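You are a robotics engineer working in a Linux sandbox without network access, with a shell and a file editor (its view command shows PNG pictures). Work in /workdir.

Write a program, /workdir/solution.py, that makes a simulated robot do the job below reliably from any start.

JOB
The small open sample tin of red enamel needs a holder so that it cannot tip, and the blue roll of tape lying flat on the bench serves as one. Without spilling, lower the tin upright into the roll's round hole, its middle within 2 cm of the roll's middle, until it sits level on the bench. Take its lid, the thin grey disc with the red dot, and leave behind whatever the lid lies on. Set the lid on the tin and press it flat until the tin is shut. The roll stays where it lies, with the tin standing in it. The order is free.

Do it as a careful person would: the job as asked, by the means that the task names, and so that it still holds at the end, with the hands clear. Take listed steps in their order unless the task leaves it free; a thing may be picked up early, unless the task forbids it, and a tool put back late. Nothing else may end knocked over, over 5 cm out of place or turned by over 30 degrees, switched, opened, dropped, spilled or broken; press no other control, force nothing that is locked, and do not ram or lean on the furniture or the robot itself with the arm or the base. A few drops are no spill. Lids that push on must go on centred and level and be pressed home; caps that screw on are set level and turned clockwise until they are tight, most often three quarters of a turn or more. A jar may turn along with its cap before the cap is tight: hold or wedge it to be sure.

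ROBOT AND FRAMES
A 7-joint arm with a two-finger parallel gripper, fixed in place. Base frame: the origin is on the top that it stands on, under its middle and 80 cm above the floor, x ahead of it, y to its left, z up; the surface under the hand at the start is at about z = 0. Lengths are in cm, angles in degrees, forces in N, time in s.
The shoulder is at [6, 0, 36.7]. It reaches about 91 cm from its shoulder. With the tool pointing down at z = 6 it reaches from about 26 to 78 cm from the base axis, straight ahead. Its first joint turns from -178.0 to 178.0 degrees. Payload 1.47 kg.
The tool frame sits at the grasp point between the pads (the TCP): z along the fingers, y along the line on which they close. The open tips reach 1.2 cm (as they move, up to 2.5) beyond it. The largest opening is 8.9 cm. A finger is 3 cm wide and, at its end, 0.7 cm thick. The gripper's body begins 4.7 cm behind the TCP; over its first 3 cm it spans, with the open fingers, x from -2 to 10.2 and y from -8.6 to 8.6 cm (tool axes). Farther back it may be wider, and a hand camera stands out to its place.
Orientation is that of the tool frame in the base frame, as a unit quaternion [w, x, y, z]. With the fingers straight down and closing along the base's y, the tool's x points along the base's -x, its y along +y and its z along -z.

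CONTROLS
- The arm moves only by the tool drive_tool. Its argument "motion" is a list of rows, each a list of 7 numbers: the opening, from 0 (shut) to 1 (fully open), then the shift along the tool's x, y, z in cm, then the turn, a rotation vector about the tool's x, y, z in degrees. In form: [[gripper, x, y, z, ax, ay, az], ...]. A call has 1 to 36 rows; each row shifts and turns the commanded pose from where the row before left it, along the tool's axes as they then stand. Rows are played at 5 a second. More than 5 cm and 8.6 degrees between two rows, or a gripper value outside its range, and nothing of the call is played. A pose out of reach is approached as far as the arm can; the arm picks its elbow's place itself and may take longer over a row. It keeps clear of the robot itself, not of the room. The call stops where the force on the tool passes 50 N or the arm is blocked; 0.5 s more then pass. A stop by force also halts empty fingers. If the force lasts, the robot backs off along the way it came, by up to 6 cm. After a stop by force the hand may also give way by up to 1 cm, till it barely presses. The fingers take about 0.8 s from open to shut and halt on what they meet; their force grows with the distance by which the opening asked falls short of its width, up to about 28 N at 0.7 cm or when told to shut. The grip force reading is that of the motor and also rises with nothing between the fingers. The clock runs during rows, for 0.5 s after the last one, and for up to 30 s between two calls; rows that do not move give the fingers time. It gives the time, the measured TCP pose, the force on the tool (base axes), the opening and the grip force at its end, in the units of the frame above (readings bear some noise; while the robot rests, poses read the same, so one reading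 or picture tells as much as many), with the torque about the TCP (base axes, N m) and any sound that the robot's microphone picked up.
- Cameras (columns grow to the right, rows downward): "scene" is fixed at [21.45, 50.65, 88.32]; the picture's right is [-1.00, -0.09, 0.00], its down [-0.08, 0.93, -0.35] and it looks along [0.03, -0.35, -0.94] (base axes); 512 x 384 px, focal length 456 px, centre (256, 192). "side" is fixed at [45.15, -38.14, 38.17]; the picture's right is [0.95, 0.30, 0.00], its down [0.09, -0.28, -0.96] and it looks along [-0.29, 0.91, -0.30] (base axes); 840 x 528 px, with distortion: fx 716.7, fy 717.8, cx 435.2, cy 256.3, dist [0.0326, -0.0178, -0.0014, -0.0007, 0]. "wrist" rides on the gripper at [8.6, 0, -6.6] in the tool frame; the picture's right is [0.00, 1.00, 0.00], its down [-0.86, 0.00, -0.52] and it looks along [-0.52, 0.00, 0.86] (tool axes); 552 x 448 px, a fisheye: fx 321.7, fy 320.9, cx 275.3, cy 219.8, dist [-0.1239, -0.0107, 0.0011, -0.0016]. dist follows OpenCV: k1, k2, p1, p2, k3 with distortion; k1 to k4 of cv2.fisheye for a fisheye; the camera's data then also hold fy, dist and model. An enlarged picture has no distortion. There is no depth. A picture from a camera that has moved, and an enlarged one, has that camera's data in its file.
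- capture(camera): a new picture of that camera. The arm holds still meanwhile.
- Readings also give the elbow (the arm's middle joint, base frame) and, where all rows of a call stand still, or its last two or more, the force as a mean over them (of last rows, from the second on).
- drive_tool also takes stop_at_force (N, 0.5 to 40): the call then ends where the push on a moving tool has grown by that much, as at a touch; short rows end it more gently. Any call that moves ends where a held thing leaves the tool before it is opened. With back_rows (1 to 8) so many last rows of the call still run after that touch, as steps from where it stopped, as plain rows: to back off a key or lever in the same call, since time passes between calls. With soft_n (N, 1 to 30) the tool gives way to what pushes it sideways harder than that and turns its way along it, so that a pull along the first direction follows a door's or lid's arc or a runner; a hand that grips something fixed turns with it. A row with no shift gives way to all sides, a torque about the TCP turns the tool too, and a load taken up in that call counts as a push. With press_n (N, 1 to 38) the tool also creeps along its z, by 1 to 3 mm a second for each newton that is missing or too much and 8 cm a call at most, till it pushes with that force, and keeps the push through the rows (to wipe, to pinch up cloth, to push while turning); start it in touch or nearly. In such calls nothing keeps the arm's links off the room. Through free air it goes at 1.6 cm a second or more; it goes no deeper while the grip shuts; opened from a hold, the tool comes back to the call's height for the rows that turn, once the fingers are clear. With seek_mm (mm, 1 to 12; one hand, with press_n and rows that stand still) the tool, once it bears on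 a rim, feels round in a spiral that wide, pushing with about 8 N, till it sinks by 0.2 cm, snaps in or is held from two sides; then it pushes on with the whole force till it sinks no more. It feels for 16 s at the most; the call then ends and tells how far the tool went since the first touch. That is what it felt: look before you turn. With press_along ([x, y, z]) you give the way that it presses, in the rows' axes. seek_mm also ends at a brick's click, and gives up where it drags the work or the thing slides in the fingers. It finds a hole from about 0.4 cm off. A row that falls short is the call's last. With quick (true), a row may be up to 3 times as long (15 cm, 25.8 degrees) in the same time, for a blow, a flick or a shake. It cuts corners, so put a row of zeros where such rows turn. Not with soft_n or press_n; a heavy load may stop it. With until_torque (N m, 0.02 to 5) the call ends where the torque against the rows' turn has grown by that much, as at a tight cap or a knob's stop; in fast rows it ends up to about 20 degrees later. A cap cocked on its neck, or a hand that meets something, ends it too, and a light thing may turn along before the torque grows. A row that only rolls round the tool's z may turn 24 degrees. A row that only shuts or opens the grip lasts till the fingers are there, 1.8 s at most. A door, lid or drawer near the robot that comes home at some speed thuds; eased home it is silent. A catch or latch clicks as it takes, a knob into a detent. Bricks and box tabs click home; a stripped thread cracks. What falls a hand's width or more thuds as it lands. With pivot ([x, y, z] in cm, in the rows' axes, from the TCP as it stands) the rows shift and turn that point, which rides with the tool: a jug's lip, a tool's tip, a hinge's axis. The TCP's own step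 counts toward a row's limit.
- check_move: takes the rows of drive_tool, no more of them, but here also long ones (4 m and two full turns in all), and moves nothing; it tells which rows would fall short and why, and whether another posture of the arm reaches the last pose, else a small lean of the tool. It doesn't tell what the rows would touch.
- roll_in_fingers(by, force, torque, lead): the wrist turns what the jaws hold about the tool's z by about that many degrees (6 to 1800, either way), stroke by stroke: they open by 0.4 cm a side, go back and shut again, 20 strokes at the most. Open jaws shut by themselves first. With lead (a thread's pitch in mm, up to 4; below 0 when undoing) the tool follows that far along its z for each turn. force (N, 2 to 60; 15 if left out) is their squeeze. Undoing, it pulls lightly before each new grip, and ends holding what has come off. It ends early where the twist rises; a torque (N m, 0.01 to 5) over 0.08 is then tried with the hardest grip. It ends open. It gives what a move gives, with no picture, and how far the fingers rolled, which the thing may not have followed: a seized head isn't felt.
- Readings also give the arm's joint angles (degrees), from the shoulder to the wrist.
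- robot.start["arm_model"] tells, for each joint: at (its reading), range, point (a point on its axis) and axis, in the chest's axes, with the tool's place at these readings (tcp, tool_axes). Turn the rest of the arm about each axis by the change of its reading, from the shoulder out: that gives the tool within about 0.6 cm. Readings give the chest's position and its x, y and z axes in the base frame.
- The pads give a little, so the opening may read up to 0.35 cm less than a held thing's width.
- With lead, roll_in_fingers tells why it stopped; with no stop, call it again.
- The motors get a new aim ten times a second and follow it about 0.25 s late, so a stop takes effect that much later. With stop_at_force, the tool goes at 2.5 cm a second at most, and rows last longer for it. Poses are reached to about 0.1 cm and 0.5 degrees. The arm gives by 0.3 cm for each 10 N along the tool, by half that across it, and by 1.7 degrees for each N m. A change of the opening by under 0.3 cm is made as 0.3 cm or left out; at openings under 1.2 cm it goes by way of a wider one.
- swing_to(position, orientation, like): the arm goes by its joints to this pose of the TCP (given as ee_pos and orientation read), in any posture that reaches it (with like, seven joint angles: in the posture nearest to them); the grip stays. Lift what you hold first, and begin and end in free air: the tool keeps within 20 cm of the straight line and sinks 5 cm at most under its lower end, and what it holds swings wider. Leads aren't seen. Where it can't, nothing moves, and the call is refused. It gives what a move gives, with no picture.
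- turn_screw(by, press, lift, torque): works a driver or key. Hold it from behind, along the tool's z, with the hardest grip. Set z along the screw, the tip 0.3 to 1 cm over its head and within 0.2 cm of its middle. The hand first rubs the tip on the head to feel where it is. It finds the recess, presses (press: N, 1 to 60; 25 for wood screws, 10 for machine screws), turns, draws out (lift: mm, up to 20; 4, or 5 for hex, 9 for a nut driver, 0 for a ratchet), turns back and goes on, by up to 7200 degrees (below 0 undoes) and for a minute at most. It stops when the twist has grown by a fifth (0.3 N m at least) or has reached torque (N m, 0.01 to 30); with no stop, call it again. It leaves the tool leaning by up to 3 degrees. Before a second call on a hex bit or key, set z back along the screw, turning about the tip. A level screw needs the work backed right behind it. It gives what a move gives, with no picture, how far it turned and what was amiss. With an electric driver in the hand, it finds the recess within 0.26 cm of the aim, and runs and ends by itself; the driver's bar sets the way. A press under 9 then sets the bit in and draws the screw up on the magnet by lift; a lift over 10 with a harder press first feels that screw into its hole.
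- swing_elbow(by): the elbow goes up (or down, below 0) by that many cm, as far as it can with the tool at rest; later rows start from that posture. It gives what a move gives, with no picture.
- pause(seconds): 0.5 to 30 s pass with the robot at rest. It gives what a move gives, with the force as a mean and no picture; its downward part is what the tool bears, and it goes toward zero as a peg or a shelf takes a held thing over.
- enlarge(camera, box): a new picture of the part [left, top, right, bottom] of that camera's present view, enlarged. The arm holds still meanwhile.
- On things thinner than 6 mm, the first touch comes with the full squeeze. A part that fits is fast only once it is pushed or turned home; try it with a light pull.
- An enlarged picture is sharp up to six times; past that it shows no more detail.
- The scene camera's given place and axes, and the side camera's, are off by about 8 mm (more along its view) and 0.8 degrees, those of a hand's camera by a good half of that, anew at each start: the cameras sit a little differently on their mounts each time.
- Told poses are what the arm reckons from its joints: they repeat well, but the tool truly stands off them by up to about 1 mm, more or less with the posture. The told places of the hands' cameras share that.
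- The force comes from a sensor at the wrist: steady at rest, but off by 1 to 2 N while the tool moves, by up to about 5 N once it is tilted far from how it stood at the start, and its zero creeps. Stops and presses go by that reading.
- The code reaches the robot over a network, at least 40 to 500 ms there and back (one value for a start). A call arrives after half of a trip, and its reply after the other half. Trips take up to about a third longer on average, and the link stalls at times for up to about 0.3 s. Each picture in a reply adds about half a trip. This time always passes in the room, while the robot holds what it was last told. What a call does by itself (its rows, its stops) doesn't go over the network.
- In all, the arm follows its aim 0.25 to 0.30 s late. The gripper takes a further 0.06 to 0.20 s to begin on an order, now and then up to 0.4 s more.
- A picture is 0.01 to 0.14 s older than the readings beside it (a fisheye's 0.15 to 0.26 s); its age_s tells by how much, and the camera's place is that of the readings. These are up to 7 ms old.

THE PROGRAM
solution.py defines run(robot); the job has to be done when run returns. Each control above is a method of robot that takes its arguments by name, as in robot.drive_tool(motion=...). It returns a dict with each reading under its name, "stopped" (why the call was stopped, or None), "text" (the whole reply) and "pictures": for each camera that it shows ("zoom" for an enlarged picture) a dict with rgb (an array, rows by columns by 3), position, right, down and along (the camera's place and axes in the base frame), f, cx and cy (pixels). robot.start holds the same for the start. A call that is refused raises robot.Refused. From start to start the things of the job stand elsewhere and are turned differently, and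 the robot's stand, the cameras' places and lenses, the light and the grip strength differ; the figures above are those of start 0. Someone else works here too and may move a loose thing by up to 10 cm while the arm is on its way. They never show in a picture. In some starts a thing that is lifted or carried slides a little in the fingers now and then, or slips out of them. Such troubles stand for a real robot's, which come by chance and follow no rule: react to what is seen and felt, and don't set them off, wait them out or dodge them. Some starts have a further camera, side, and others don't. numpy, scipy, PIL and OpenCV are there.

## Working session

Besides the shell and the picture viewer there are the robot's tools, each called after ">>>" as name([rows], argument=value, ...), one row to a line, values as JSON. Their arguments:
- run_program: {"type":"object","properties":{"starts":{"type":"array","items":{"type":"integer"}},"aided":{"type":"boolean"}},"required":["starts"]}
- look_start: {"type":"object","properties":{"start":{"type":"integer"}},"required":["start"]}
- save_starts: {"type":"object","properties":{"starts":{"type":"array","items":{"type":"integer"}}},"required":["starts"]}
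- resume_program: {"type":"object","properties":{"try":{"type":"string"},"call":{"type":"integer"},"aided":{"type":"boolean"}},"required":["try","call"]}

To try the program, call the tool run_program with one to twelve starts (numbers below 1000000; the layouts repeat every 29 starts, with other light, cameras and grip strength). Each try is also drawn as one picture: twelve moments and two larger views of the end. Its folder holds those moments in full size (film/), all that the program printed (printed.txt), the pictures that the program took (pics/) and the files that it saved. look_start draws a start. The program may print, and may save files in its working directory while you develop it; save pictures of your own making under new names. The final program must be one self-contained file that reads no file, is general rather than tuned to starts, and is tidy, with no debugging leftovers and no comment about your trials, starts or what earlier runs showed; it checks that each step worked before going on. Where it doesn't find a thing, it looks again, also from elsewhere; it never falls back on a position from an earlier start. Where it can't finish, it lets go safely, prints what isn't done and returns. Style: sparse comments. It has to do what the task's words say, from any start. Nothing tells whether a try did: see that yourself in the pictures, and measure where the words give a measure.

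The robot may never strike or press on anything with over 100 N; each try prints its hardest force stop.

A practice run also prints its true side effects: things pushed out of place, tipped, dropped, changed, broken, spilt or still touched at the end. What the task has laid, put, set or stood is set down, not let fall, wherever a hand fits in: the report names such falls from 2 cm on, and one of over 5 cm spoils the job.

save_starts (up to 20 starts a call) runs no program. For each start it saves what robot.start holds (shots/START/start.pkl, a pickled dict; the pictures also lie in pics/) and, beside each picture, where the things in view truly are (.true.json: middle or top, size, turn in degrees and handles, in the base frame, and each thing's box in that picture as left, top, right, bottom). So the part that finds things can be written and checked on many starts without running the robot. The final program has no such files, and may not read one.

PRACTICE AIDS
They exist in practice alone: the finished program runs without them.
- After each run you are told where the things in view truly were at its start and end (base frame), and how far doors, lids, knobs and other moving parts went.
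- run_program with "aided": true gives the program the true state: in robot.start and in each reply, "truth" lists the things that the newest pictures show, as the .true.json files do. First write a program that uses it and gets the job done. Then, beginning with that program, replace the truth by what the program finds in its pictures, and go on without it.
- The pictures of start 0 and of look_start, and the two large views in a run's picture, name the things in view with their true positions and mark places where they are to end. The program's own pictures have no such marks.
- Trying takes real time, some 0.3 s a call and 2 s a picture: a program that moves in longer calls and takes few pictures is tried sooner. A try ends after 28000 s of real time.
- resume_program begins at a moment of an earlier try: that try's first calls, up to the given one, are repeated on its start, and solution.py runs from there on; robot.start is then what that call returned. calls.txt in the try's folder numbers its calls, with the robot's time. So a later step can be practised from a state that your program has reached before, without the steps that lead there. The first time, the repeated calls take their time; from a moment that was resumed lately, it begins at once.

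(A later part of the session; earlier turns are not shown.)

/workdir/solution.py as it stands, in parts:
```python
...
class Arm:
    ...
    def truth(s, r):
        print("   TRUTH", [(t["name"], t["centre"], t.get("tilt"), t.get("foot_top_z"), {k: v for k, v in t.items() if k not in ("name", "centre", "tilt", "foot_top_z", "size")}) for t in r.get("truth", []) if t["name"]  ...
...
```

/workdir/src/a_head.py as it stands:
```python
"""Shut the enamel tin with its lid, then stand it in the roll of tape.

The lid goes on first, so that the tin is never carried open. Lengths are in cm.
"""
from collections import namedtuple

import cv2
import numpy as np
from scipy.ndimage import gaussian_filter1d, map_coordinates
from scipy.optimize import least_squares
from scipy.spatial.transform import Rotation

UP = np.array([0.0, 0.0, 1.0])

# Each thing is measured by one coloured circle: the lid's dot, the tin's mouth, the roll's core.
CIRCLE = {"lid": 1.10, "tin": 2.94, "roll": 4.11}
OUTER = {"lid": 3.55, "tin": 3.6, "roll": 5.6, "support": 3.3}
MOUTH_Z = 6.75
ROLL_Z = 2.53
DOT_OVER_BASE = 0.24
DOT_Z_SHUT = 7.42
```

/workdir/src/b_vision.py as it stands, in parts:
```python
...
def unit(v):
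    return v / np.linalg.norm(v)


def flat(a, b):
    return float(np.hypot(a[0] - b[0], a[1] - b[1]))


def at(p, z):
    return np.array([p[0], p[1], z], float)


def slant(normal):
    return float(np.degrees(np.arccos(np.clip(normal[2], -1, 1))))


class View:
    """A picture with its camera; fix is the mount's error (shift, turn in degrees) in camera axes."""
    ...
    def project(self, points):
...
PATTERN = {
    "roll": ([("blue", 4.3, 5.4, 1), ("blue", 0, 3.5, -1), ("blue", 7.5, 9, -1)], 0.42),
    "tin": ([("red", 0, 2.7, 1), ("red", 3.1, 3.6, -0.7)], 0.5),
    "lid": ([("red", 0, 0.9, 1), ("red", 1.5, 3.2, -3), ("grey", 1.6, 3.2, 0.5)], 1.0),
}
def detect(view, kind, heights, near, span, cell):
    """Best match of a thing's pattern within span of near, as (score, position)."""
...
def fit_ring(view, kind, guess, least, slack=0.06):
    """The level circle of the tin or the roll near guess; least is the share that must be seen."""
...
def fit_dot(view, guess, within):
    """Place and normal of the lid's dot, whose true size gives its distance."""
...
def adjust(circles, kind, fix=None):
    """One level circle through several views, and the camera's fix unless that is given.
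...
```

```bash
cd /workdir; cat > src/c_arm.py <<'E'


# ---------------------------------------------------------------- arm

FULL_OPENING = 8.87
PAD_HALF = 1.45
TIP_PINCH = 1.90
TIP_SHUT = 2.45


class Unfinished(Exception):
    """The job cannot go on."""


class Again(Exception):
    """The present step has to be begun anew."""


class Slipped(Again):
    """The held thing has left the fingers."""


def frame(heading, lean):
    """Tool axes with the camera toward heading and the fingers leaning that way."""
    return Rotation.from_euler("ZY", [heading, -lean], degrees=True).as_matrix() @ np.diag([1.0, -1, -1])


def ahead(heading):
    return np.array([np.cos(np.radians(heading)), np.sin(np.radians(heading)), 0])


def wrap(angle):
    return (angle + 180) % 360 - 180


class Arm:
    """Moves the tool by position, heading and lean, and keeps track of the commanded pose."""

    def __init__(self, robot):
        self.robot = robot
        self.now = robot.start
        self.opening = 1.0
        self.held = None
        self.sounds = []
        model = self.now["arm_model"]
        joints = np.array(model["point"])
        self.shoulder = np.array(self.now["chest position"]) + joints[1]
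        self.span = np.linalg.norm(joints[3] - joints[1]) + np.linalg.norm(joints[5] - joints[3])
        self.hand_length = float((model["tcp"] - joints[5]) @ model["tool_axes"][2])
        self.hand_offset = np.sqrt(np.sum((model["tcp"] - joints[5]) ** 2) - self.hand_length**2)
        self.resync()

    @property
    def tcp(self):
        return np.array(self.now["ee_pos"], float)

    @property
    def axes(self):
        return Rotation.from_quat(np.roll(self.now["orientation"], -1)).as_matrix()

    @property
    def force(self):
        return np.array(self.now.get("mean force", self.now["force"]), float)

    def resync(self):
        self.p, self.R = self.tcp, self.axes
        rolled = self.bearing(self.p) - self.now["joint angles"][6]
        self.heading = rolled + wrap(np.degrees(np.arctan2(self.R[0, 1], -self.R[1, 1])) - rolled)
        self.lean = float(np.degrees(np.arcsin(self.R[2, 0])))

    def bearing(self, p):
        return float(np.degrees(np.arctan2(p[1] - self.shoulder[1], p[0] - self.shoulder[0])))

    def reaches(self, p, lean, margin=1.5):
        s, c = np.sin(np.radians(lean)), np.cos(np.radians(lean))
        out = flat(p, self.shoulder) - self.hand_length * s - self.hand_offset * c
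        up = p[2] + self.hand_length * c - self.hand_offset * s - self.shoulder[2]
        return np.hypot(out, up) < self.span - margin

    def lean_for(self, *points):
        """The least lean with which all points are reached."""
        for margin in (1.5, 0.5):
            for lean in (0, *range(10, 48, 3)):
                if all(self.reaches(p, lean, margin) for p in points):
                    return lean
        raise Unfinished("a thing lies out of the arm's reach")

    def take_in(self, reply):
        self.now = reply
        self.sounds.append(str(reply.get("heard", "")))
        if self.held and (reply["grip_force"] < 4 or reply["gripper_width"] < 6.3):
            name, self.held = self.held, None
            self.resync()
            raise Slipped(f"the {name} slipped out of the fingers")

    def play(self, rows, **options):
        motion = [[self.opening, *map(float, row)] for row in rows]
        self.take_in(self.robot.drive_tool(motion=motion, **options))
        return self.now["stopped"]

    def rest(self, rows=2):
        self.play([np.zeros(6)] * rows)

    def jaws(self, width, rows=2):
        self.opening = float(np.clip(width / FULL_OPENING, 0, 1))
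        self.rest(rows)

    def let_go(self, width=8.0):
        self.held = None
        self.jaws(width, 3)

    def move(self, goal, heading=None, lean=None, step=3.5, touch=None):
        """Go straight to a pose. With touch (N) the move ends at contact; tells if it did."""
        start = np.r_[self.p, self.heading, self.lean]
        end = np.r_[goal, self.heading if heading is None else heading, self.lean if lean is None else lean]
        turn = np.hypot(*(end - start)[3:]) + 0.5
        count = int(np.ceil(max(np.linalg.norm((end - start)[:3]) / step, turn / min(7.5, 3 * max(step, 1)))))
        speed = np.ones(count) if touch or count < 3 else np.r_[0.3, 0.7, np.ones(count - 1), 0.7, 0.3]
        path = [start + (end - start) * share for share in np.cumsum(speed) / speed.sum()]
        options = {"stop_at_force": touch} if touch else {}
        for first in range(0, len(path), 34):
            rows, origin = [], self.p
            for pose in path[first:first + 34]:
                p, R = pose[:3], frame(*pose[3:])
                rows.append(np.r_[self.R.T @ (p - self.p),
                                  Rotation.from_matrix(self.R.T @ R).as_rotvec(degrees=True)])
                self.p, self.R, self.heading, self.lean = p, R, pose[3], pose[4]
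            stopped = self.play(rows + [np.zeros(6)] * (0 if touch else 2), **options)
            if stopped and touch and turn < 1:
                line = unit(self.p - origin)
                self.p = origin + line * (line @ (self.tcp - origin))
                return True
            if stopped or (not touch and np.linalg.norm(self.tcp - self.p) > 0.8):
                self.resync()
                raise Again(f"a move fell short: {stopped}")
        return False

    def settle(self, goal):
        """Go to a near point and take out what the joints' friction leaves over."""
        self.move(goal, step=1.0)
        for _ in range(2):
            error = goal - self.tcp
            if np.hypot(*error[:2]) < 0.06:
                break
            self.move(self.p + 0.7 * at(error, 0), step=1.0)

    def rise(self, z, step=2.0):
        if self.p[2] < z - 0.05:
            self.move(at(self.p, z), step=step)

    def travel(self, goal, heading, lean, step=3.5):
        """Go to a pose without sinking on the way, and round the arm's own stand."""
        self.rise(min(goal[2], self.p[2] + 8), step)
        level = max(goal[2], min(self.p[2], 20))
        if abs(self.bearing(goal) - self.bearing(self.p)) > 80:
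            between = (self.bearing(goal) + self.bearing(self.p)) / 2
            self.move(at(self.shoulder + 42 * ahead(between), level), between, min(lean, self.lean), step)
        if level > goal[2] + 0.05 and flat(goal, self.p) > 8 and self.reaches(at(goal, level), lean):
            self.move(at(goal, level), heading, lean, step)
        self.move(goal, heading, lean, step)

    def unfold(self):
        """Rise and take the posture with the elbow up and the camera outward."""
        self.move(at(self.p, max(self.p[2], 34)))
        heading = self.bearing(self.p)
        goal = at(self.shoulder + 42 * ahead(heading), 34)
        try:
            self.take_in(self.robot.swing_to(
                position=goal.tolist(), like=[heading, -5, 0, 120, 0, 65, 0],
                orientation=np.roll(Rotation.from_matrix(frame(heading, 0)).as_quat(), 1).tolist()))
            self.resync()
            if np.linalg.norm(self.tcp - goal) < 0.5:
                self.p, self.R, self.heading, self.lean = goal, frame(heading, 0), heading, 0
        except self.robot.Refused:
            self.move(goal, heading, 0)
E
cat > src/d_job.py <<'E'


# ---------------------------------------------------------------- job

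class Job:
    def __init__(self, robot):
        self.robot = robot
        self.arm = Arm(robot)
        self.fix = None
        self.bench = 0.0
        self.known = {}
        self.shut = False
        self.housed = False
        pic = robot.start["pictures"]["wrist"]
        told = View(pic)
        self.lens = pic
        self.mount = self.arm.axes.T @ (told.place - self.arm.tcp), self.arm.axes.T @ told.axes

    # ---- looking

    def capture(self, camera):
        pic = self.robot.capture(camera=camera)["pictures"][camera]
        return View(pic, self.fix if camera == "wrist" else None)

    def enlarge(self, centre, radius):
        axes = self.arm.axes @ self.mount[1]
        view = View(dict(self.lens, position=self.arm.tcp + self.arm.axes @ self.mount[0],
                         right=axes[:, 0], down=axes[:, 1], along=axes[:, 2]), self.fix)
        uv = view.project(np.array([centre + radius * ahead(a) for a in range(0, 360, 20)]))
        half = max(np.ptp(uv, axis=0).max() / 2, 46)
        middle = np.clip((uv.max(axis=0) + uv.min(axis=0)) / 2, 30, view.size - 30)
        box = np.r_[np.maximum(middle - half, 0), np.minimum(middle + half, view.size)]
        reply = self.robot.enlarge(camera="wrist", box=[int(v) for v in box])
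        return View(reply["pictures"]["zoom"], self.fix)

    def heights(self, kind):
        if kind == "lid":
            return self.bench + np.array([DOT_Z_SHUT] if self.shut else [6.5, 3.3, 0.3, 10])
        return [self.bench + (ROLL_Z if kind == "roll" else MOUTH_Z)]

    def spot(self, view, kind, near=None, span=None):
        """Rough place of a thing in a whole picture, or None."""
        if near is None:
            near, span = view.place, 1.3 * view.place[2]
            if view.place[2] > 60:
                near, span = self.arm.shoulder, 95
        for z in self.heights(kind):
            score, place = detect(view, kind, [z], near, span, 0.3 if span > 20 else 0.15)
            if score > PATTERN[kind][1]:
                return place
        return None

    def measure(self, kind, guess, within=2.0, least=0.4):
        """A thing's circle from an enlarged hand picture, or None."""
        if kind == "lid":
            return fit_dot(self.enlarge(guess, 1.6 + 0.6 * within), guess, within)
        view = self.enlarge(guess, CIRCLE[kind] + 1.5)
        return fit_ring(view, kind, guess, least, 0.06 if self.fix is not None else 0.15)

    def search(self, kind):
        """Look for a thing with both cameras, from more and more places."""
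        arm = self.arm
        last = self.known.pop(kind, None)
        middle = np.mean([arm.bearing(p) for p in (*self.known.values(), arm.p if last is None else last)])
        height = 18 if arm.held else 32
        spots = [None] + [(r, middle + turn) for r, turn in
                          ((50, 0), (42, -35), (42, 35), (60, 20), (60, -20), (45, -70), (45, 70))]
        for place in spots:
            if place:
                heading = float(np.clip(place[1], -100, 100))
                arm.rise(height if not arm.held else 14)
                arm.travel(at(arm.shoulder + place[0] * ahead(heading), height), heading,
                           arm.lean if arm.held else 15 * (place[0] > 45))
            for camera in ("scene", "wrist"):
                found = self.spot(self.capture(camera), kind)
                if found is not None:
                    self.known[kind] = found
                    return
        raise Unfinished(f"the {kind} was not found")

    def study(self, kind):
        """Go over a thing, following it if it has moved, and measure it."""
        arm = self.arm
        for attempt in range(6):
            if kind not in self.known:
                self.search(kind)
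            guess = self.known[kind]
            heading = arm.bearing(guess)
            goal = at(guess - 4 * ahead(heading), max(guess[2] + 11, 17))
            if flat(goal, arm.shoulder) < 26:
                goal = at(arm.shoulder + 26 * ahead(heading), goal[2])
            lean = arm.lean_for(goal)
            arm.travel(goal, heading + (0 if lean else (0, 0, 30, -30, 60, -60)[attempt]), lean)
            found = self.spot(self.capture("wrist"), kind, guess, 14)
            if found is None:
                self.search(kind)
                continue
            self.known[kind] = found
            if flat(found, guess) < 5:
                circle = self.measure(kind, found, within=5)
                if circle:
                    self.known[kind] = circle.centre
                    return circle
        raise Unfinished(f"the {kind} could not be measured")

    def calibrate(self):
        """Find how the hand camera really sits, from views all round one thing."""
        arm = self.arm
        for attempt in range(4):
            kinds = sorted(("tin", "roll"), key=lambda k: abs(flat(self.known[k], arm.shoulder) - 50))
            kind = kinds[attempt // 2]
            circles = [self.study(kind)]
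            centre, bearing = self.known[kind], arm.bearing(self.known[kind])
            for turn, lean, back, z in ((-85, 0, 2, 15), (0, 0, 2, 15), (85, 0, 2, 15),
                                        (0, 28, 0, 17), (0, 0, 0, 26)):
                goal = at(centre - back * ahead(bearing + turn), z)
                if not arm.reaches(goal, lean):
                    continue
                arm.move(goal, bearing + turn, lean)
                view = self.enlarge(centre, CIRCLE[kind] + 2.5)
                score, found = detect(view, kind, [centre[2]], centre, 2.5, 0.1)
                circle = fit_ring(view, kind, found, 0.4, 0.15)
                if circle:
                    circles.append(circle)
            if len(circles) >= 5:
                centre, fix, worst = adjust(circles, kind)
                self.say("calib", kind, len(circles), centre, fix, worst)
                if worst < 0.05:
                    self.fix, self.known[kind] = fix, centre
                    self.bench = centre[2] - (ROLL_Z if kind == "roll" else MOUTH_Z)
                    return
        raise Unfinished("the hand camera could not be calibrated")

    def say(self, *words):
        pass

    # ---- handling

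    def heading_at(self, place, lean, *others):
        """The heading nearest to straight out at which the fingers clear the other things."""
        bearing = self.arm.bearing(place)

        def merit(turn):
            out, side = ahead(bearing + turn), ahead(bearing + turn + 90)
            fingers = [place + x * out + y * side for x in (-1.6, 0, 1.6) for y in (-6.2, -4.4, 4.4, 6.2)]
            gaps = [flat(f, self.known[k]) - OUTER[k] for f in fingers for k in others if k in self.known]
            return min(gaps + [2.0]) - abs(turn) / 150

        return bearing + max(range(-15, 16, 15) if lean else range(-90, 91, 15), key=merit)

    def pinch_point(self, heading, lean, depth):
        """From the TCP to the middle of a lid that the fingers' lowest corners pass by depth."""
        t = np.radians(lean)
        corner = frame(heading, lean) @ [-PAD_HALF, 0, TIP_PINCH]
        reach = min(depth / max(np.tan(t), 1e-6), 2 * PAD_HALF * np.cos(t))
        return corner + depth * UP + ahead(heading) * (reach - depth * np.tan(t)) / 2

    def in_hand(self):
        """Measure the dot of the lid in the fingers."""
        dot = self.measure("lid", self.arm.tcp + self.arm.axes @ self.dot_in_hand, within=2.5)
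        if dot:
            self.dot_in_hand = self.arm.axes.T @ (dot.centre - self.arm.tcp)
            self.say("in hand", self.dot_in_hand, self.arm.axes.T @ dot.normal)
        return dot

    def take_lid(self, shallow):
        arm = self.arm
        arm.jaws(FULL_OPENING)
        first = self.study("lid")
        dot = first.centre
        tin = self.known["tin"]
        lean = arm.lean_for(dot + 2 * UP, at(dot, 13), at(tin, 9), at(tin, 13))
        heading = self.heading_at(dot, lean, *([] if flat(dot, tin) < 4 else ["tin"]),
                                  *(["roll", "support"] if dot[2] < 4 else []))
        depth = 0.14 if shallow else min(0.5 + PAD_HALF * np.sin(np.radians(lean)), 0.75)
        offset = self.pinch_point(heading, lean, depth) + (DOT_OVER_BASE - 0.2) * UP
        arm.travel(at(dot - offset, max(dot[2] - offset[2] + 2.2, 10.5)), heading, lean)
        second = self.measure("lid", dot)
        if not second or np.linalg.norm(second.centre - dot) > 0.5:
            raise Again("the lid has moved")
        dot = self.known["lid"] = adjust([first, second], "lid", self.fix)[0]
        self.say("lid", first.centre, second.centre, dot, slant(first.normal), slant(second.normal))
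        self.known.setdefault("support", dot)
        arm.jaws(8.3)
        arm.settle(dot - offset + 1.3 * UP)
        if arm.move(arm.p - 1.3 * UP, step=0.25, touch=2.5):
            raise Again("the fingers met something beside the lid")
        empty = arm.force[2]
        arm.jaws(7.5)
        arm.jaws(6.6, 4)
        if not (6.7 < arm.now["gripper_width"] < 7.25 and arm.now["grip_force"] > 6):
            raise Again("the lid was not gripped")
        arm.held = "lid"
        self.dot_in_hand = arm.axes.T @ (dot - arm.tcp)
        self.in_hand()
        self.origin = arm.p, arm.heading, arm.lean
        arm.move(arm.p + 0.8 * UP, step=0.4)
        if empty - arm.force[2] > 1.2:
            raise Again("something came up with the lid")
        arm.move(at(arm.p, self.bench + 9.8 - offset[2]), step=1.0)

    def seat_lid(self):
        arm = self.arm
        for attempt in range(5):
            tin = self.known["tin"]
            heading = self.heading_at(tin, arm.lean, "support")
            offset = frame(heading, arm.lean) @ self.dot_in_hand
            hover = at(tin, self.bench + 9.8) - offset
            if not arm.reaches(hover, arm.lean, 0.5):
                raise Again("the tin is out of reach with this grip")
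            arm.travel(hover - 5 * ahead(heading) + 1.5 * UP, heading, arm.lean, step=2.5)
            found = self.spot(self.capture("wrist"), "tin", tin, 13)
            mouth = None if found is None else self.measure("tin", found)
            if found is None:
                self.search("tin")
            else:
                self.known["tin"] = mouth.centre if mouth else found
            if not mouth or flat(mouth.centre, tin) > 3:
                continue
            tin = mouth.centre
            arm.move(at(tin, self.bench + 9.8) - offset, step=1.5)
            again = self.measure("tin", tin, least=0.12)
            self.say("tin", tin, again and (again.centre, len(again.pixels)))
            if again and flat(again.centre, tin) < 0.25:
                break
        else:
            raise Again("the tin could not be measured under the lid")
        dot = self.in_hand()
        if not dot or slant(dot.normal) > 8:
            raise Again("the lid has turned in the fingers")
        seat = at(tin, self.bench + DOT_Z_SHUT + 0.13) - (dot.centre - arm.tcp)
        arm.settle(seat + 1.0 * UP)
        touched = arm.move(arm.p - 1.3 * UP, step=0.12, touch=2.0)
        self.say("seat", touched, arm.tcp - seat)
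        arm.let_go(7.6)
        arm.jaws(FULL_OPENING)
        arm.move(arm.p + 3.5 * UP, step=1.5)
        dot = self.measure("lid", at(tin, self.bench + DOT_Z_SHUT))
        if not dot:
            raise Again("the lid is not on the tin")
        self.known["lid"] = dot.centre
        self.say("seated", dot.centre - tin, slant(dot.normal))
        if flat(dot.centre, tin) > 0.4 or slant(dot.normal) > 5:
            raise Again("the lid lies askew on the tin")

    def press_lid(self):
        """Press the lid's middle with the shut fingers; tells whether it snapped home."""
        arm = self.arm
        dot = self.known["lid"]
        lean = arm.lean_for(dot + 1.5 * UP, dot + 6 * UP)
        heading = arm.bearing(dot) if lean else arm.heading
        tip = frame(heading, lean) @ [-PAD_HALF if lean else 0, 0, TIP_SHUT]
        arm.move(dot - tip + 2.5 * UP, heading, lean)
        arm.jaws(0)
        arm.settle(dot - tip + 0.9 * UP)
        zero, heard = arm.force, len(arm.sounds)
        if not arm.move(arm.p - 1.3 * UP, step=0.15, touch=2.0):
            raise Again("the fingers did not meet the lid")
        start = arm.p
        for _ in range(14):
            push = arm.force - zero
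            if push[2] > 34:
                break
            goal = arm.p + 0.012 * at(push, 0) - np.clip(0.025 * (37 - push[2]), 0.08, 0.3) * UP
            arm.shove(goal)
        self.say("press", push, arm.sounds[heard:])
        arm.shove(start + 0.5 * UP, 5)
        arm.move(start + 3.5 * UP)
        arm.jaws(FULL_OPENING)
        return any("snap" in sound or "click" in sound for sound in arm.sounds[heard:])

    def shut_tin(self, attempt):
        self.take_lid(shallow=self.known["lid"][2] < 1 or flat(self.known["lid"], self.known["tin"]) < 4)
        self.seat_lid()
        self.shut = self.press_lid()

    def take_tin(self):
        arm = self.arm
        arm.jaws(FULL_OPENING)
        roll = self.study("roll").centre
        first = self.study("lid")
        dot = first.centre
        lean = arm.lean_for(at(dot, 5), at(dot, 11), at(roll, 5), at(roll, 11))
        heading = self.heading_at(dot, lean, "support")
        arm.travel(at(dot, self.bench + 11), heading, lean)
        second = self.measure("lid", dot)
        if not second or np.linalg.norm(second.centre - dot) > 0.5:
            raise Again("the tin has moved")
        dot = self.known["lid"] = adjust([first, second], "lid", self.fix)[0]
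        self.say("shut dot", dot, slant(second.normal))
        grip = at(dot - frame(heading, lean) @ [0, 0, 0.0], self.bench + 5.4)
        arm.settle(at(grip, arm.p[2] - 1))
        if arm.move(at(arm.p, grip[2]), step=0.4, touch=3.0):
            raise Again("the fingers met something beside the tin")
        empty = arm.force[2]
        arm.jaws(7.6)
        arm.jaws(6.0, 4)
        if not (6.8 < arm.now["gripper_width"] < 7.4 and arm.now["grip_force"] > 6):
            raise Again("the tin was not gripped")
        arm.held = "tin"
        self.dot_in_hand = arm.axes.T @ (dot - arm.tcp)
        standing = self.in_hand()
        self.upright = arm.axes.T @ standing.normal
        self.origin = arm.p, arm.heading, arm.lean
        arm.move(arm.p + 3.3 * UP, step=0.8)
        self.say("weight", empty - arm.force[2])
        self.in_hand()

    def lower_tin(self):
        arm = self.arm
        for attempt in range(5):
            roll = self.known["roll"]
            heading = self.heading_at(roll, arm.lean, "support")
            offset = frame(heading, arm.lean) @ self.dot_in_hand
            arm.move(at(roll - offset, arm.p[2]), heading, step=2.0)
            core = self.measure("roll", roll, least=0.2)
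            self.say("roll", roll, core and (core.centre, len(core.pixels)))
            if core and flat(core.centre, roll) < 0.3:
                break
            found = self.spot(self.capture("wrist"), "roll", roll, 13)
            if found is None:
                raise Again("the roll has moved")
            self.known["roll"] = found
        else:
            raise Again("the roll could not be measured under the tin")
        dot = self.in_hand()
        foot = dot.centre - DOT_Z_SHUT * UP
        seat = at(core.centre, self.bench) - (foot - arm.tcp)
        arm.settle(seat + 2.95 * UP)
        touched = arm.move(arm.p - 3.3 * UP, step=0.15, touch=2.5)
        self.say("lowered", touched, arm.tcp - seat)
        if not touched or arm.tcp[2] - seat[2] > 0.5:
            raise Again("the tin did not reach the bench")
        arm.let_go()
        arm.jaws(FULL_OPENING)
        arm.move(at(arm.p, self.bench + 11), step=1.0)
        self.known["lid"] = at(core.centre, self.bench + DOT_Z_SHUT)

    def house_tin(self, attempt):
        self.take_tin()
        self.lower_tin()
        dot = self.study("lid")
        core = self.measure("roll", self.known["roll"], least=0.15)
        self.say("end", dot.centre, slant(dot.normal), core and core.centre)
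        self.housed = bool(core) and flat(core.centre, dot.centre) < 1 and slant(dot.normal) < 6

    def recover(self):
        arm = self.arm
        if arm.held:
            p, heading, lean = self.origin
            arm.rise(p[2] + 3.3)
            arm.move(at(p, arm.p[2]), heading, lean, step=2.0)
            arm.move(p - 0.3 * UP, step=0.2, touch=2.0)
        arm.let_go(FULL_OPENING)
        arm.rise(self.bench + 13)

    def work(self):
        arm = self.arm
        scene = View(self.robot.start["pictures"]["scene"])
        for kind in CIRCLE:
            found = self.spot(scene, kind)
            if found is not None:
                self.known[kind] = found
        arm.unfold()
        for kind in CIRCLE:
            if kind not in self.known:
                self.search(kind)
        self.calibrate()
        for attempt in range(12):
            try:
                if not self.shut:
                    self.shut_tin(attempt)
                elif not self.housed:
                    self.house_tin(attempt)
                else:
                    return
            except Again as trouble:
                print(f"Beginning the step again: {trouble}.")
                self.recover()
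        raise Unfinished("too many attempts")


def run(robot):
    job = Job(robot)
    try:
        job.work()
        print("Done: the tin is shut and stands in the roll.")
    except (Unfinished, Again) as trouble:
        job.recover()
        print("Not done:", trouble)
E
python3 - <<'E'
s=open('/workdir/src/c_arm.py').read()
s=s.replace('''    def settle(self, goal):''','''    def shove(self, goal, count=1):
        """A short move in contact, where the tool stays behind its command."""
        stopped = self.play([np.r_[self.R.T @ (goal - self.p) / count, 0, 0, 0]] * count)
        self.p = goal
        if stopped:
            self.resync()
            raise Again(f"a push was cut short: {stopped}")

    def settle(self, goal):''')
open('/workdir/src/c_arm.py','w').write(s)
E
cat > dev/z_debug.py <<'E'


import pickle, traceback, time
np.set_printoptions(precision=3, suppress=True, linewidth=200)
_KNOWN = ['stopped', 'text', 't', 'ee_pos', 'orientation', 'force', 'wrist_torque', 'gripper_width', 'grip_force', 'joint angles', 'elbow', "joints allow a turn about the tool's z of", 'chest position', 'chest axes', 'truth', 'pictures', 'mean force']
class _Spy:
    def __init__(s, robot):
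        s._r = robot; s.start = robot.start; s.Refused = robot.Refused; s.n = 0; s.log = []; s.truth = {}; s.lines = []
    def __getattr__(s, name):
        def call(**kw):
            import sys
            f = sys._getframe(1); stack = []
            while f and len(stack) < 6:
                stack.append(f.f_code.co_name); f = f.f_back
            r = getattr(s._r, name)(**kw); s.n += 1
            s.log.append((s.n, name, kw, {k: ({c: {a: b for a, b in p.items() if a != "rgb"} for c, p in v.items()} if k == "pictures" else v) for k, v in r.items()}))
            where = "<".join(x for x in stack if x not in ("play", "run", "_run0", "work", "<module>"))
            if "ee_pos" in r:
                extra = {k: v for k, v in r.items() if k not in _KNOWN and not k.startswith("stopped")}
                s.lines.append(" ".join(map(str, (s.n, where, r["t"], r["ee_pos"], "F", r["force"], r["wrist_torque"], "w", r["gripper_width"], r["grip_force"], r["joint angles"], (r["stopped"] or "")[:110], extra or ""))))
                if extra or (r["stopped"] and "as much as was asked" not in r["stopped"]): print("   #", s.n, where, r["t"], (r["stopped"] or "")[:160], extra)
            else:
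                s.lines.append(f"{s.n} {where} {name} {kw}")
            for t in r.get("truth", []):
                if t["name"] in ("lid", "small enamel tin", "masking tape", "kitchen timer"):
                    v = (t["centre"], t.get("tilt"))
                    if s.truth.get(t["name"]) != v:
                        s.truth[t["name"]] = v; s.lines.append(f"      TRUE {t['name']} {v}")
            return r
        return call
_run0 = run
def run(robot):
    spy = _Spy(robot)
    def say(self, *w):
        line = " ".join(str(np.round(x, 3)) if isinstance(x, (float, np.ndarray)) else str(x) for x in w)
        print(spy.n, line); spy.lines.append("   >> " + line)
    Job.say = say
    try:
        _run0(spy)
    except Exception:
        traceback.print_exc(); print(traceback.format_exc())
    finally:
        open("trace.txt", "w").write("\n".join(spy.lines) + "\n")
        pickle.dump(spy.log, open("log.pkl", "wb"))
E
cat > build.sh <<'E'
#!/bin/bash
cd /workdir
cat src/a_head.py src/b_vision.py src/c_arm.py src/d_job.py "$@" > solution.py && python3 -m py_compile solution.py && echo built $(wc -l < solution.py)
E
chmod +x build.sh; ./build.sh dev/z_debug.py
```

```text
built 830
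```

>>> run_program(starts=[0,7], aided=true)

```text
start 0: the program ran to its end; ended at 138 s after 89 calls; force stops 0; side effects: none; picture: runs/006_start0/film.png
truly, at the start (base frame, cm): small enamel tin middle [38.7, 17.7, 3.6], turned 118.0 degrees; paint bench middle [28.3, -14.1, -40.0], turned 135.0 degrees; lid middle [22.6, 48.1, 6.4], turned 135.0 degrees; dial middle [22.6, 48.1, 4.8], turned to 0.0 degrees (shut 0.0, open 355.0); kitchen timer middle [22.6, 48.1, 1.7], turned 135.0 degrees; bare batten middle [-8.6, 47.9, 0.9], turned -137.0 degrees; pencilled batten middle [-14.3, 55.0, 0.9], turned -133.0 degrees
truly, at the end (base frame, cm): small enamel tin middle [42.6, 35.8, 3.6], turned 135.0 degrees; paint bench middle [28.3, -14.1, -40.0], turned 135.0 degrees; lid middle [42.6, 35.8, 7.3], turned 101.0 degrees; masking tape middle [42.6, 35.8, 1.3], turned 135.0 degrees; dial middle [22.6, 48.1, 4.8], turned to 0.0 degrees (shut 0.0, open 355.0); kitchen timer middle [22.6, 48.1, 1.7], turned 135.0 degrees
truly, parts that move: dial turns from 0 (shut) to 355 (open) degrees: 0 at the start, 0 to 0 on the way, 0 at the end
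16 calib roll 6 [42.533 35.815  2.591] [-0.072  0.189  0.41  -0.194  0.319  0.718] 0.013
23 lid [22.614 48.164  6.596] [22.597 48.193  6.563] [22.597 48.156  6.521] 0.416 0.667
29 in hand [ 0.021 -0.082  1.436] [ 0.012 -0.005 -1.   ]
37 tin [38.653 17.78   6.811] (array([38.648, 17.79 ,  6.811]), 38)
38 in hand [-0.024 -0.094  1.38 ] [ 0.014 -0.003 -1.   ]
40 seat True [-0.068 -0.015  0.049]
44 seated [-0.001 -0.026  0.805] 1.094
   # 51 shove<press_lid<shut_tin 81.9  {'heard': 'snap'}
53 press [-6.66 -5.35 35.68] ['', '', '', 'snap', '', '']
67 shut dot [38.541 17.658  7.471] 1.186
73 in hand [ 0.082 -0.085 -1.971] [ 0.021 -0.002 -1.   ]
74 weight 2.63
75 in hand [ 0.09  -0.087 -1.952] [ 0.024 -0.    -1.   ]
77 roll [42.534 35.819  2.591] (array([42.513, 35.829,  2.591]), 91)
78 in hand [ 0.058 -0.085 -1.959] [ 0.025 -0.001 -1.   ]
81 lowered True [ 0.029  0.001 -0.001]
89 end [42.55  35.801  7.609] 0.251 [42.514 35.783  2.591]
Done: the tin is shut and stands in the roll.

start 7: the program ran to its end; ended at 926 s after 625 calls; force stops 0; side effects: none; picture: runs/006_start7/film.png
truly, at the start (base frame, cm): small enamel tin middle [64.2, -24.0, 3.6], turned -101.0 degrees; paint bench middle [35.0, 15.0, -40.0], turned 0.0 degrees; spray cup middle [31.9, 9.3, 6.0], turned 0.0 degrees; dust sheet middle [35.0, 27.5, 0.0], its own corners [[-27.0, -12.5, 0.0], [97.0, -12.5, 0.0], [97.0, 67.5, 0.0], [-27.0, 67.5, 0.0]], 100% lying open; primer can middle [27.3, 45.3, 9.4], turned 0.0 degrees; water bottle cap middle [15.6, 7.0, 0.6], turned 0.0 degrees; primer can lid middle [54.7, 51.5, 0.5], turned 25.0 degrees
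truly, at the end (base frame, cm): small enamel tin middle [64.2, -24.0, 3.6], turned -101.0 degrees; paint bench middle [35.0, 15.0, -40.0], turned 0.0 degrees; lid middle [83.0, -24.6, 6.4], turned -7.0 degrees; dial middle [83.0, -25.0, 4.8], turned to 0.0 degrees (shut 0.0, open 355.0); kitchen timer middle [83.0, -25.0, 1.7], turned 0.0 degrees; masking tape middle [81.6, -14.2, 1.3], turned 0.0 degrees; bare batten middle [105.0, 1.3, 0.9], turned 88.0 degrees; pencilled batten middle [114.0, 0.3, 0.9], turned 92.0 degrees
truly, parts that move: dial turns from 0 (shut) to 355 (open) degrees: 0 at the start, 0 to 1.6 on the way, 0 at the end
 [ 83.009 -24.6     6.433] 0.701 0.684
332 in hand [-0.565 -0.027  1.447] [ 0.478  0.008 -0.878]
340 tin [ 64.182 -23.906   6.649] None
346 tin [ 64.183 -23.892   6.649] None
352 tin [ 64.179 -23.891   6.649] None
358 tin [ 64.189 -23.898   6.649] None
364 tin [ 64.19  -23.896   6.649] None
Beginning the step again: the tin could not be measured under the lid.
376 lid [ 83.062 -24.643   6.534] [ 83.085 -24.639   6.502] [ 83.042 -24.628   6.357] 0.749 0.554
384 in hand [-0.653 -0.029  1.384] [ 0.525 -0.001 -0.851]
392 tin [ 64.188 -23.878   6.649] None
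398 tin [ 64.179 -23.907   6.649] None
404 tin [ 64.192 -23.886   6.649] None
410 tin [ 64.204 -23.893   6.649] None
416 tin [ 64.191 -23.896   6.649] None
Beginning the step again: the tin could not be measured under the lid.
427 lid [ 83.056 -24.614   6.506] [ 83.087 -24.638   6.487] [ 83.028 -24.608   6.299] 0.984 0.69
435 in hand [-0.473 -0.019  1.378] [ 0.477  0.016 -0.878]
443 tin [ 64.192 -23.888   6.649] None
449 tin [ 64.196 -23.899   6.649] None
455 tin [ 64.202 -23.877   6.649] None
461 tin [ 64.174 -23.896   6.649] None
467 tin [ 64.204 -23.887   6.649] None
Beginning the step again: the tin could not be measured under the lid.
478 lid [ 83.109 -24.626   6.486] [ 83.117 -24.639   6.485] [ 83.097 -24.626   6.408] 0.893 0.568
486 in hand [-0.711 -0.011  1.445] [ 0.525  0.016 -0.851]
494 tin [ 64.204 -23.894   6.649] None
500 tin [ 64.188 -23.874   6.649] None
506 tin [ 64.194 -23.894   6.649] None
512 tin [ 64.182 -23.894   6.649] None
518 tin [ 64.21  -23.907   6.649] None
Beginning the step again: the tin could not be measured under the lid.
529 lid [ 83.062 -24.54    6.54 ] [ 83.097 -24.543   6.491] [ 83.03  -24.52    6.287] 0.772 0.619
537 in hand [-0.533 -0.044  1.36 ] [ 0.48   0.008 -0.877]
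545 tin [ 64.184 -23.913   6.649] None
551 tin [ 64.192 -23.912   6.649] None
557 tin [ 64.195 -23.882   6.649] None
563 tin [ 64.181 -23.892   6.649] None
569 tin [ 64.195 -23.905   6.649] None
Beginning the step again: the tin could not be measured under the lid.
580 lid [ 83.068 -24.491   6.51 ] [ 83.082 -24.492   6.481] [ 83.054 -24.483   6.398] 0.666 0.705
588 in hand [-0.624 -0.032  1.444] [ 0.482  0.018 -0.876]
596 tin [ 64.189 -23.898   6.649] None
602 tin [ 64.178 -23.902   6.649] None
608 tin [ 64.188 -23.907   6.649] None
614 tin [ 64.202 -23.906   6.649] None
620 tin [ 64.188 -23.89    6.649] None
Beginning the step again: the tin could not be measured under the lid.
Not done: too many attempts
```

```bash
cd /workdir; head -c 1200 runs/006_start7/printed.txt; sed -n 1,75p runs/006_start7/trace.txt | cut -c1-210; ls runs/006_start7/pics/*.png | head -30 | xargs -n1 basename | tr '\n' ' '
```

```text
16 calib tin 6 [ 64.14  -23.927   6.649] [ 0.454 -0.13   0.119 -0.156 -0.456  0.339] 0.01
23 lid [ 82.967 -24.952   6.536] [ 82.989 -24.963   6.488] [ 82.946 -24.946   6.334] 0.172 0.552
30 in hand [-0.641 -0.013  1.4  ] [ 0.524  0.007 -0.851]
38 tin [ 64.204 -23.888   6.649] None
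44 tin [ 64.21  -23.896   6.649] None
50 tin [ 64.193 -23.875   6.649] None
56 tin [ 64.201 -23.883   6.649] None
62 tin [ 64.182 -23.887   6.649] None
Beginning the step again: the tin could not be measured under the lid.
73 lid [ 82.865 -24.869   6.497] [ 82.903 -24.859   6.515] [ 82.853 -24.849   6.369] 0.849 0.577
79 in hand [-0.59  -0.047  1.41 ] [ 0.48   0.001 -0.877]
87 tin [ 64.178 -23.892   6.649] None
93 tin [ 64.195 -23.888   6.649] None
99 tin [ 64.186 -23.88    6.649] None
105 tin [ 64.203 -23.895   6.649] None
111 tin [ 64.165 -23.903   6.649] None
Beginning the step again: the tin could not be measured under the lid.
122 lid [ 82.981 -24.846   6.518] [ 82.984 -24.845   6.49 ] [ 82.974 -24.841   6.462] 0.793 0.692
128 in hand [-0.74  -0.036  1.408] [ 0.478  0.013 -0.878]
136 tin [ 64.18  -23.889   6.649] None
142 tin [ 64.197 -23.905   6.649] None
148 tin [ 64.18  -23.865   6.649] None
154 t1 move<unfold 1.9 [43.37, 21.46, 34.02] F [0.4, 0.2, 0.0] [-0.03, 0.06, 0.0] w 8.88 0.1 [26.4, -7.7, 3.4, 123.2, 0.3, 64.6, -150.4]  
      TRUE small enamel tin ([64.2, -24.0, 3.6], 0)
2 unfold<_run_code 5.8 [42.43, 20.88, 34.03] F [0.2, 0.0, -0.1] [-0.01, 0.03, 0.0] w 8.88 0.0 [26.1, -9.9, 3.5, 125.4, 0.6, 64.5, -0.5]  
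3 move<travel<study<calibrate 10.4 [59.54, -21.36, 20.0] F [0.2, 0.4, 0.0] [-0.06, 0.04, 0.01] w 8.88 0.1 [-3.2, 30.1, -21.6, 100.0, 13.6, 52.6, -9.0]  
      TRUE lid ([83.0, -25.0, 6.4], 0)
      TRUE masking tape ([81.6, -14.2, 1.3], 0)
      TRUE kitchen timer ([83.0, -25.0, 1.7], 0)
4 move<travel<study<calibrate 11.8 [59.57, -21.38, 17.82] F [0.3, -0.1, 0.0] [0.01, 0.04, 0.0] w 8.88 0.1 [-3.7, 32.1, -20.9, 100.8, 14.5, 49.9, -9.6]  
5 capture<study<calibrate capture {'camera': 'wrist'}
6 enlarge<measure<study<calibrate enlarge {'camera': 'wrist', 'box': [202, 29, 355, 183]}
7 move<calibrate 16.9 [64.86, -21.7, 15.05] F [0.0, 0.0, -0.2] [-0.01, 0.0, 0.01] w 8.88 0.1 [4.2, 47.5, -32.9, 85.1, 29.0, 56.2, 70.5]  
8 enlarge<calibrate enlarge {'camera': 'wrist', 'box': [172, 66, 375, 270]}
9 move<calibrate 21.5 [62.4, -22.9, 15.1] F [0.1, 0.0, -0.3] [-0.01, 0.01, 0.0] w 8.88 0.1 [-6.8, 40.1, -18.9, 92.2, 15.7, 50.3, -9.4]  
10 enlarge<calibrate enlarge {'camera': 'wrist', 'box': [171, 66, 375, 270]}
11 move<calibrate 26.1 [63.35, -25.38, 15.07] F [0.3, 0.1, 0.2] [-0.02, 0.05, 0.01] w 8.88 0.1 [-22.5, 41.9, -1.7, 86.6, 1.2, 51.5, -87.6]  
12 enlarge<calibrate enlarge {'camera': 'wrist', 'box': [172, 65, 377, 270]}
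13 move<calibrate 30.8 [64.25, -23.6, 17.12] F [0.9, 0.0, -0.3] [-0.04, 0.1, -0.02] w 8.88 0.1 [-6.5, 31.0, -13.2, 114.9, 31.9, 7.7, -24.8]  
14 enlarge<calibrate enlarge {'camera': 'wrist', 'box': [193, 185, 355, 347]}
15 move<calibrate 33.8 [64.24, -23.63, 26.14] F [0.0, -0.1, 0.0] [0.01, 0.0, 0.0] w 8.88 0.0 [-3.8, 36.7, -25.6, 79.9, 16.4, 66.8, -9.1]  
16 enlarge<calibrate enlarge {'camera': 'wrist', 'box': [212, 83, 337, 208]}
   >> calib tin 6 [ 64.14  -23.927   6.649] [ 0.454 -0.13   0.119 -0.156 -0.456  0.339] 0.01
17 rest<jaws<take_lid<shut_tin 35.5 [64.24, -23.63, 26.14] F [0.1, 0.1, -0.1] [-0.01, 0.01, 0.0] w 8.88 0.1 [-3.8, 36.7, -25.6, 80.0, 16.4, 66.8, -9.2]  
18 move<travel<study<take_lid<shut_tin 38.3 [78.38, -22.82, 20.04] F [0.4, 0.2, -0.2] [-0.04, 0.06, 0.0] w 8.88 0.0 [-8.9, 62.2, -19.4, 48.1, 19.9, 59.3, -7.3]  
19 move<travel<study<take_lid<shut_tin 39.7 [78.43, -22.84, 17.6] F [0.3, 0.4, 0.3] [-0.06, 0.04, -0.01] w 8.88 0.0 [-9.0, 63.8, -18.9, 49.1, 20.1, 56.6, -7.6]  
20 capture<study<take_lid<shut_tin capture {'camera': 'wrist'}
21 enlarge<measure<study<take_lid<shut_tin enlarge {'camera': 'wrist', 'box': [209, 75, 355, 222]}
22 move<travel<take_lid<shut_tin 42.9 [82.86, -25.02, 10.56] F [0.8, 0.1, -0.4] [-0.04, 0.06, -0.02] w 8.88 0.1 [-9.7, 71.5, -14.8, 54.7, 24.9, 24.9, -12.5]  
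23 enlarge<measure<take_lid<shut_tin enlarge {'camera': 'wrist', 'box': [205, 241, 326, 362]}
   >> lid [ 82.967 -24.952   6.536] [ 82.989 -24.963   6.488] [ 82.946 -24.946   6.334] 0.172 0.552
24 rest<jaws<take_lid<shut_tin 44.7 [82.86, -25.01, 10.56] F [0.7, 0.2, -0.3] [-0.05, 0.07, -0.02] w 8.28 0.0 [-9.7, 71.5, -14.8, 54.7, 24.9, 24.9, -12.5]  
25 move<settle<take_lid<shut_tin 46.3 [82.85, -24.96, 9.32] F [0.9, 0.0, -0.3] [-0.03, 0.09, -0.01] w 8.28 0.1 [-9.9, 73.2, -14.5, 53.8, 24.8, 24.2, -12.5]  
26 move<settle<take_lid<shut_tin 47.8 [82.84, -24.96, 9.32] F [0.6, 0.1, -0.3] [-0.05, 0.05, -0.01] w 8.28 0.0 [-9.9, 73.2, -14.5, 53.8, 24.8, 24.2, -12.5]  
27 move<take_lid<shut_tin 49.8 [82.86, -24.93, 7.97] F [1.0, -0.1, -0.4] [-0.02, 0.09, -0.01] w 8.28 0.1 [-10.2, 75.2, -14.3, 52.2, 24.8, 23.7, -12.3]  
28 rest<jaws<take_lid<shut_tin 51.1 [82.86, -24.92, 7.99] F [0.8, -0.2, -0.3] [-0.01, 0.07, 0.0] w 7.47 0.1 [-10.2, 75.2, -14.3, 52.2, 24.8, 23.7, -12.3]  
29 rest<jaws<take_lid<shut_tin 53.3 [82.87, -24.92, 8.01] F [1.0, 0.1, -0.2] [-0.05, 0.1, -0.02] w 7.09 18.4 [-10.1, 75.1, -14.3, 52.2, 24.8, 23.7, -12.3]  
30 enlarge<measure<in_hand<take_lid<shut_tin enlarge {'camera': 'wrist', 'box': [188, 236, 345, 392]}
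   >> in hand [-0.641 -0.013  1.4  ] [ 0.524  0.007 -0.851]
31 move<take_lid<shut_tin 55.3 [82.88, -24.92, 8.77] F [0.7, 0.1, -0.4] [-0.04, 0.07, -0.02] w 7.09 18.7 [-10.0, 74.1, -14.4, 53.0, 24.7, 24.0, -12.3]  
      TRUE lid ([83.0, -25.0, 7.1], 0)
32 move<take_lid<shut_tin 57.8 [82.89, -24.94, 11.3] F [0.8, -0.1, -0.4] [-0.02, 0.08, 0.0] w 7.09 18.0 [-9.6, 70.5, -14.7, 55.5, 24.4, 25.2, -12.3]  
      TRUE lid ([83.0, -25.0, 9.7], 0)
33 move<rise<travel<seat_lid<shut_tin 59.2 [82.87, -24.92, 12.78] F [1.0, 0.0, -0.4] [-0.03, 0.11, -0.02] w 7.09 18.7 [-8.2, 68.8, -17.0, 56.4, 27.2, 26.5, -13.6]  
      TRUE lid ([83.0, -25.0, 11.2], 0)
34 move<travel<seat_lid<shut_tin 63.0 [59.42, -22.05, 12.8] F [1.0, 0.2, -0.4] [-0.05, 0.11, -0.03] w 6.96 16.6 [-23.7, 30.8, 7.6, 126.7, 35.8, -10.3, -33.1]  
      TRUE lid ([59.5, -22.1, 11.1], 2)
35 capture<seat_lid<shut_tin capture {'camera': 'wrist'}
36 enlarge<measure<seat_lid<shut_tin enlarge {'camera': 'wrist', 'box': [181, 110, 350, 279]}
37 move<seat_lid<shut_tin 66.4 [64.1, -23.92, 11.29] F [0.9, -0.2, -0.6] [-0.02, 0.08, 0.0] w 6.96 16.8 [-18.4, 38.8, 1.1, 114.7, 34.8, -5.4, -31.1]  
      TRUE lid ([64.1, -24.0, 9.6], 2)
38 enlarge<measure<seat_lid<shut_tin enlarge {'camera': 'wrist', 'box': [176, 203, 357, 384]}
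   >> tin [ 64.204 -23.888   6.649] None
39 move<rise<travel<seat_lid<shut_tin 68.2 [64.14, -23.89, 12.78] F [0.9, 0.4, -0.6] [-0.08, 0.08, -0.04] w 6.96 16.7 [-16.4, 36.6, -1.2, 115.3, 34.7, -3.4, -30.2]  
      TRUE lid ([64.2, -23.9, 11.0], 2)
40 move<travel<seat_lid<shut_tin 69.8 [59.47, -21.94, 12.82] F [0.6, 0.2, -0.5] [-0.05, 0.05, -0.02] w 6.96 16.6 [-23.4, 30.8, 7.3, 126.7, 35.3, -10.2, -32.4]  
      TRUE lid ([59.5, -22.0, 11.1], 2)
41 capture<seat_lid<shut_tin capture {'camera': 'wrist'}
42 enlarge<measure<seat_lid<shut_tin enlarge {'camera': 'wrist', 'box': [185, 109, 353, 277]}
43 move<seat_lid<shut_tin 73.2 [64.09, -23.9, 11.27] F [0.8, -0.1, -0.2] [-0.01, 0.1, -0.01] w 6.96 16.2 [-18.6, 38.8, 1.2, 114.8, 34.1, -5.4, -30.6]  
      TRUE lid ([64.1, -24.0, 9.5], 2)
44 enlarge<measure<seat_lid<shut_tin enlarge {'camera': 'wrist', 'box': [177, 203, 357, 383]}
   >> tin [ 64.21  -23.896   6.649] None
45 move<rise<travel<seat_lid<shut_tin 75.0 [64.07, -23.91, 12.79] F [0.8, 0.1, -0.5] [-0.04, 0.08, -0.02] w 6.96 17.0 [-16.7, 36.5, -1.0, 115.5, 34.1, -3.5, -29.8]  
      TRUE lid ([64.1, -24.0, 11.1], 2)
46 move<travel<seat_lid<shut_tin 77.4 [59.53, -21.97, 12.79] F [1.2, -0.2, -0.4] [0.0, 0.14, -0.01] w 6.96 16.4 [-23.4, 30.9, 7.2, 126.7, 34.4, -10.2, -31.7]  
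      TRUE lid ([59.6, -22.1, 11.1], 2)
47 capture<seat_lid<shut_tin capture {'camera': 'wrist'}
      TRUE lid ([59.5, -22.0, 11.0], 2)
48 enlarge<measure<seat_lid<shut_tin enlarge {'camera': 'wrist', 'box': [186, 112, 355, 281]}
49 move<seat_lid<shut_tin 80.8 [64.07, -23.86, 11.28] F [0.9, 0.1, -0.5] [-0.04, 0.08, -0.01] w 6.96 16.9 [-18.5, 38.7, 1.2, 114.9, 33.4, -5.5, -29.8]  
      TRUE lid ([64.1, -23.9, 9.6], 2)
50 enlarge<measure<seat_lid<shut_tin enlarge {'camera': 'wrist', 'box': [177, 203, 357, 383]}
   >> tin [ 64.193 -23.875   6.649] None
51 move<rise<travel<seat_lid<shut_tin 82.6 [64.04, -23.84, 12.82] F [0.8, -0.1, -0.8] [-0.03, 0.05, -0.01] w 6.96 16.9 [-15.4, 36.6, -1.8, 114.9, 39.2, -3.0, -34.1]  
      TRUE lid ([64.1, -23.9, 11.1], 2)
52 move<travel<seat_lid<shut_tin 84.1 [59.51, -21.95, 12.87] F [1.1, 0.4, -0.2] [-0.07, 0.12, -0.05] w 6.96 16.7 [-23.2, 30.9, 7.9, 126.0, 40.1, -10.0, -36.9]  
000_scene.png 000_side.png 000_wrist.png 007_wrist.png 008_zoom.png 011_zoom.png 013_zoom.png 016_zoom.png 018_zoom.png 021_zoom.png 026_wrist.png 027_zoom.png 029_zoom.png 038_zoom.png 045_wrist.png 046_zoom.png 048_zoom.png 052_wrist.png 053_zoom.png 055_zoom.png 059_wrist.png 060_zoom.png 063_zoom.png 066_wrist.png 067_zoom.png 070_zoom.png 073_wrist.png 074_zoom.png 077_zoom.png 087_wrist.png 
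```

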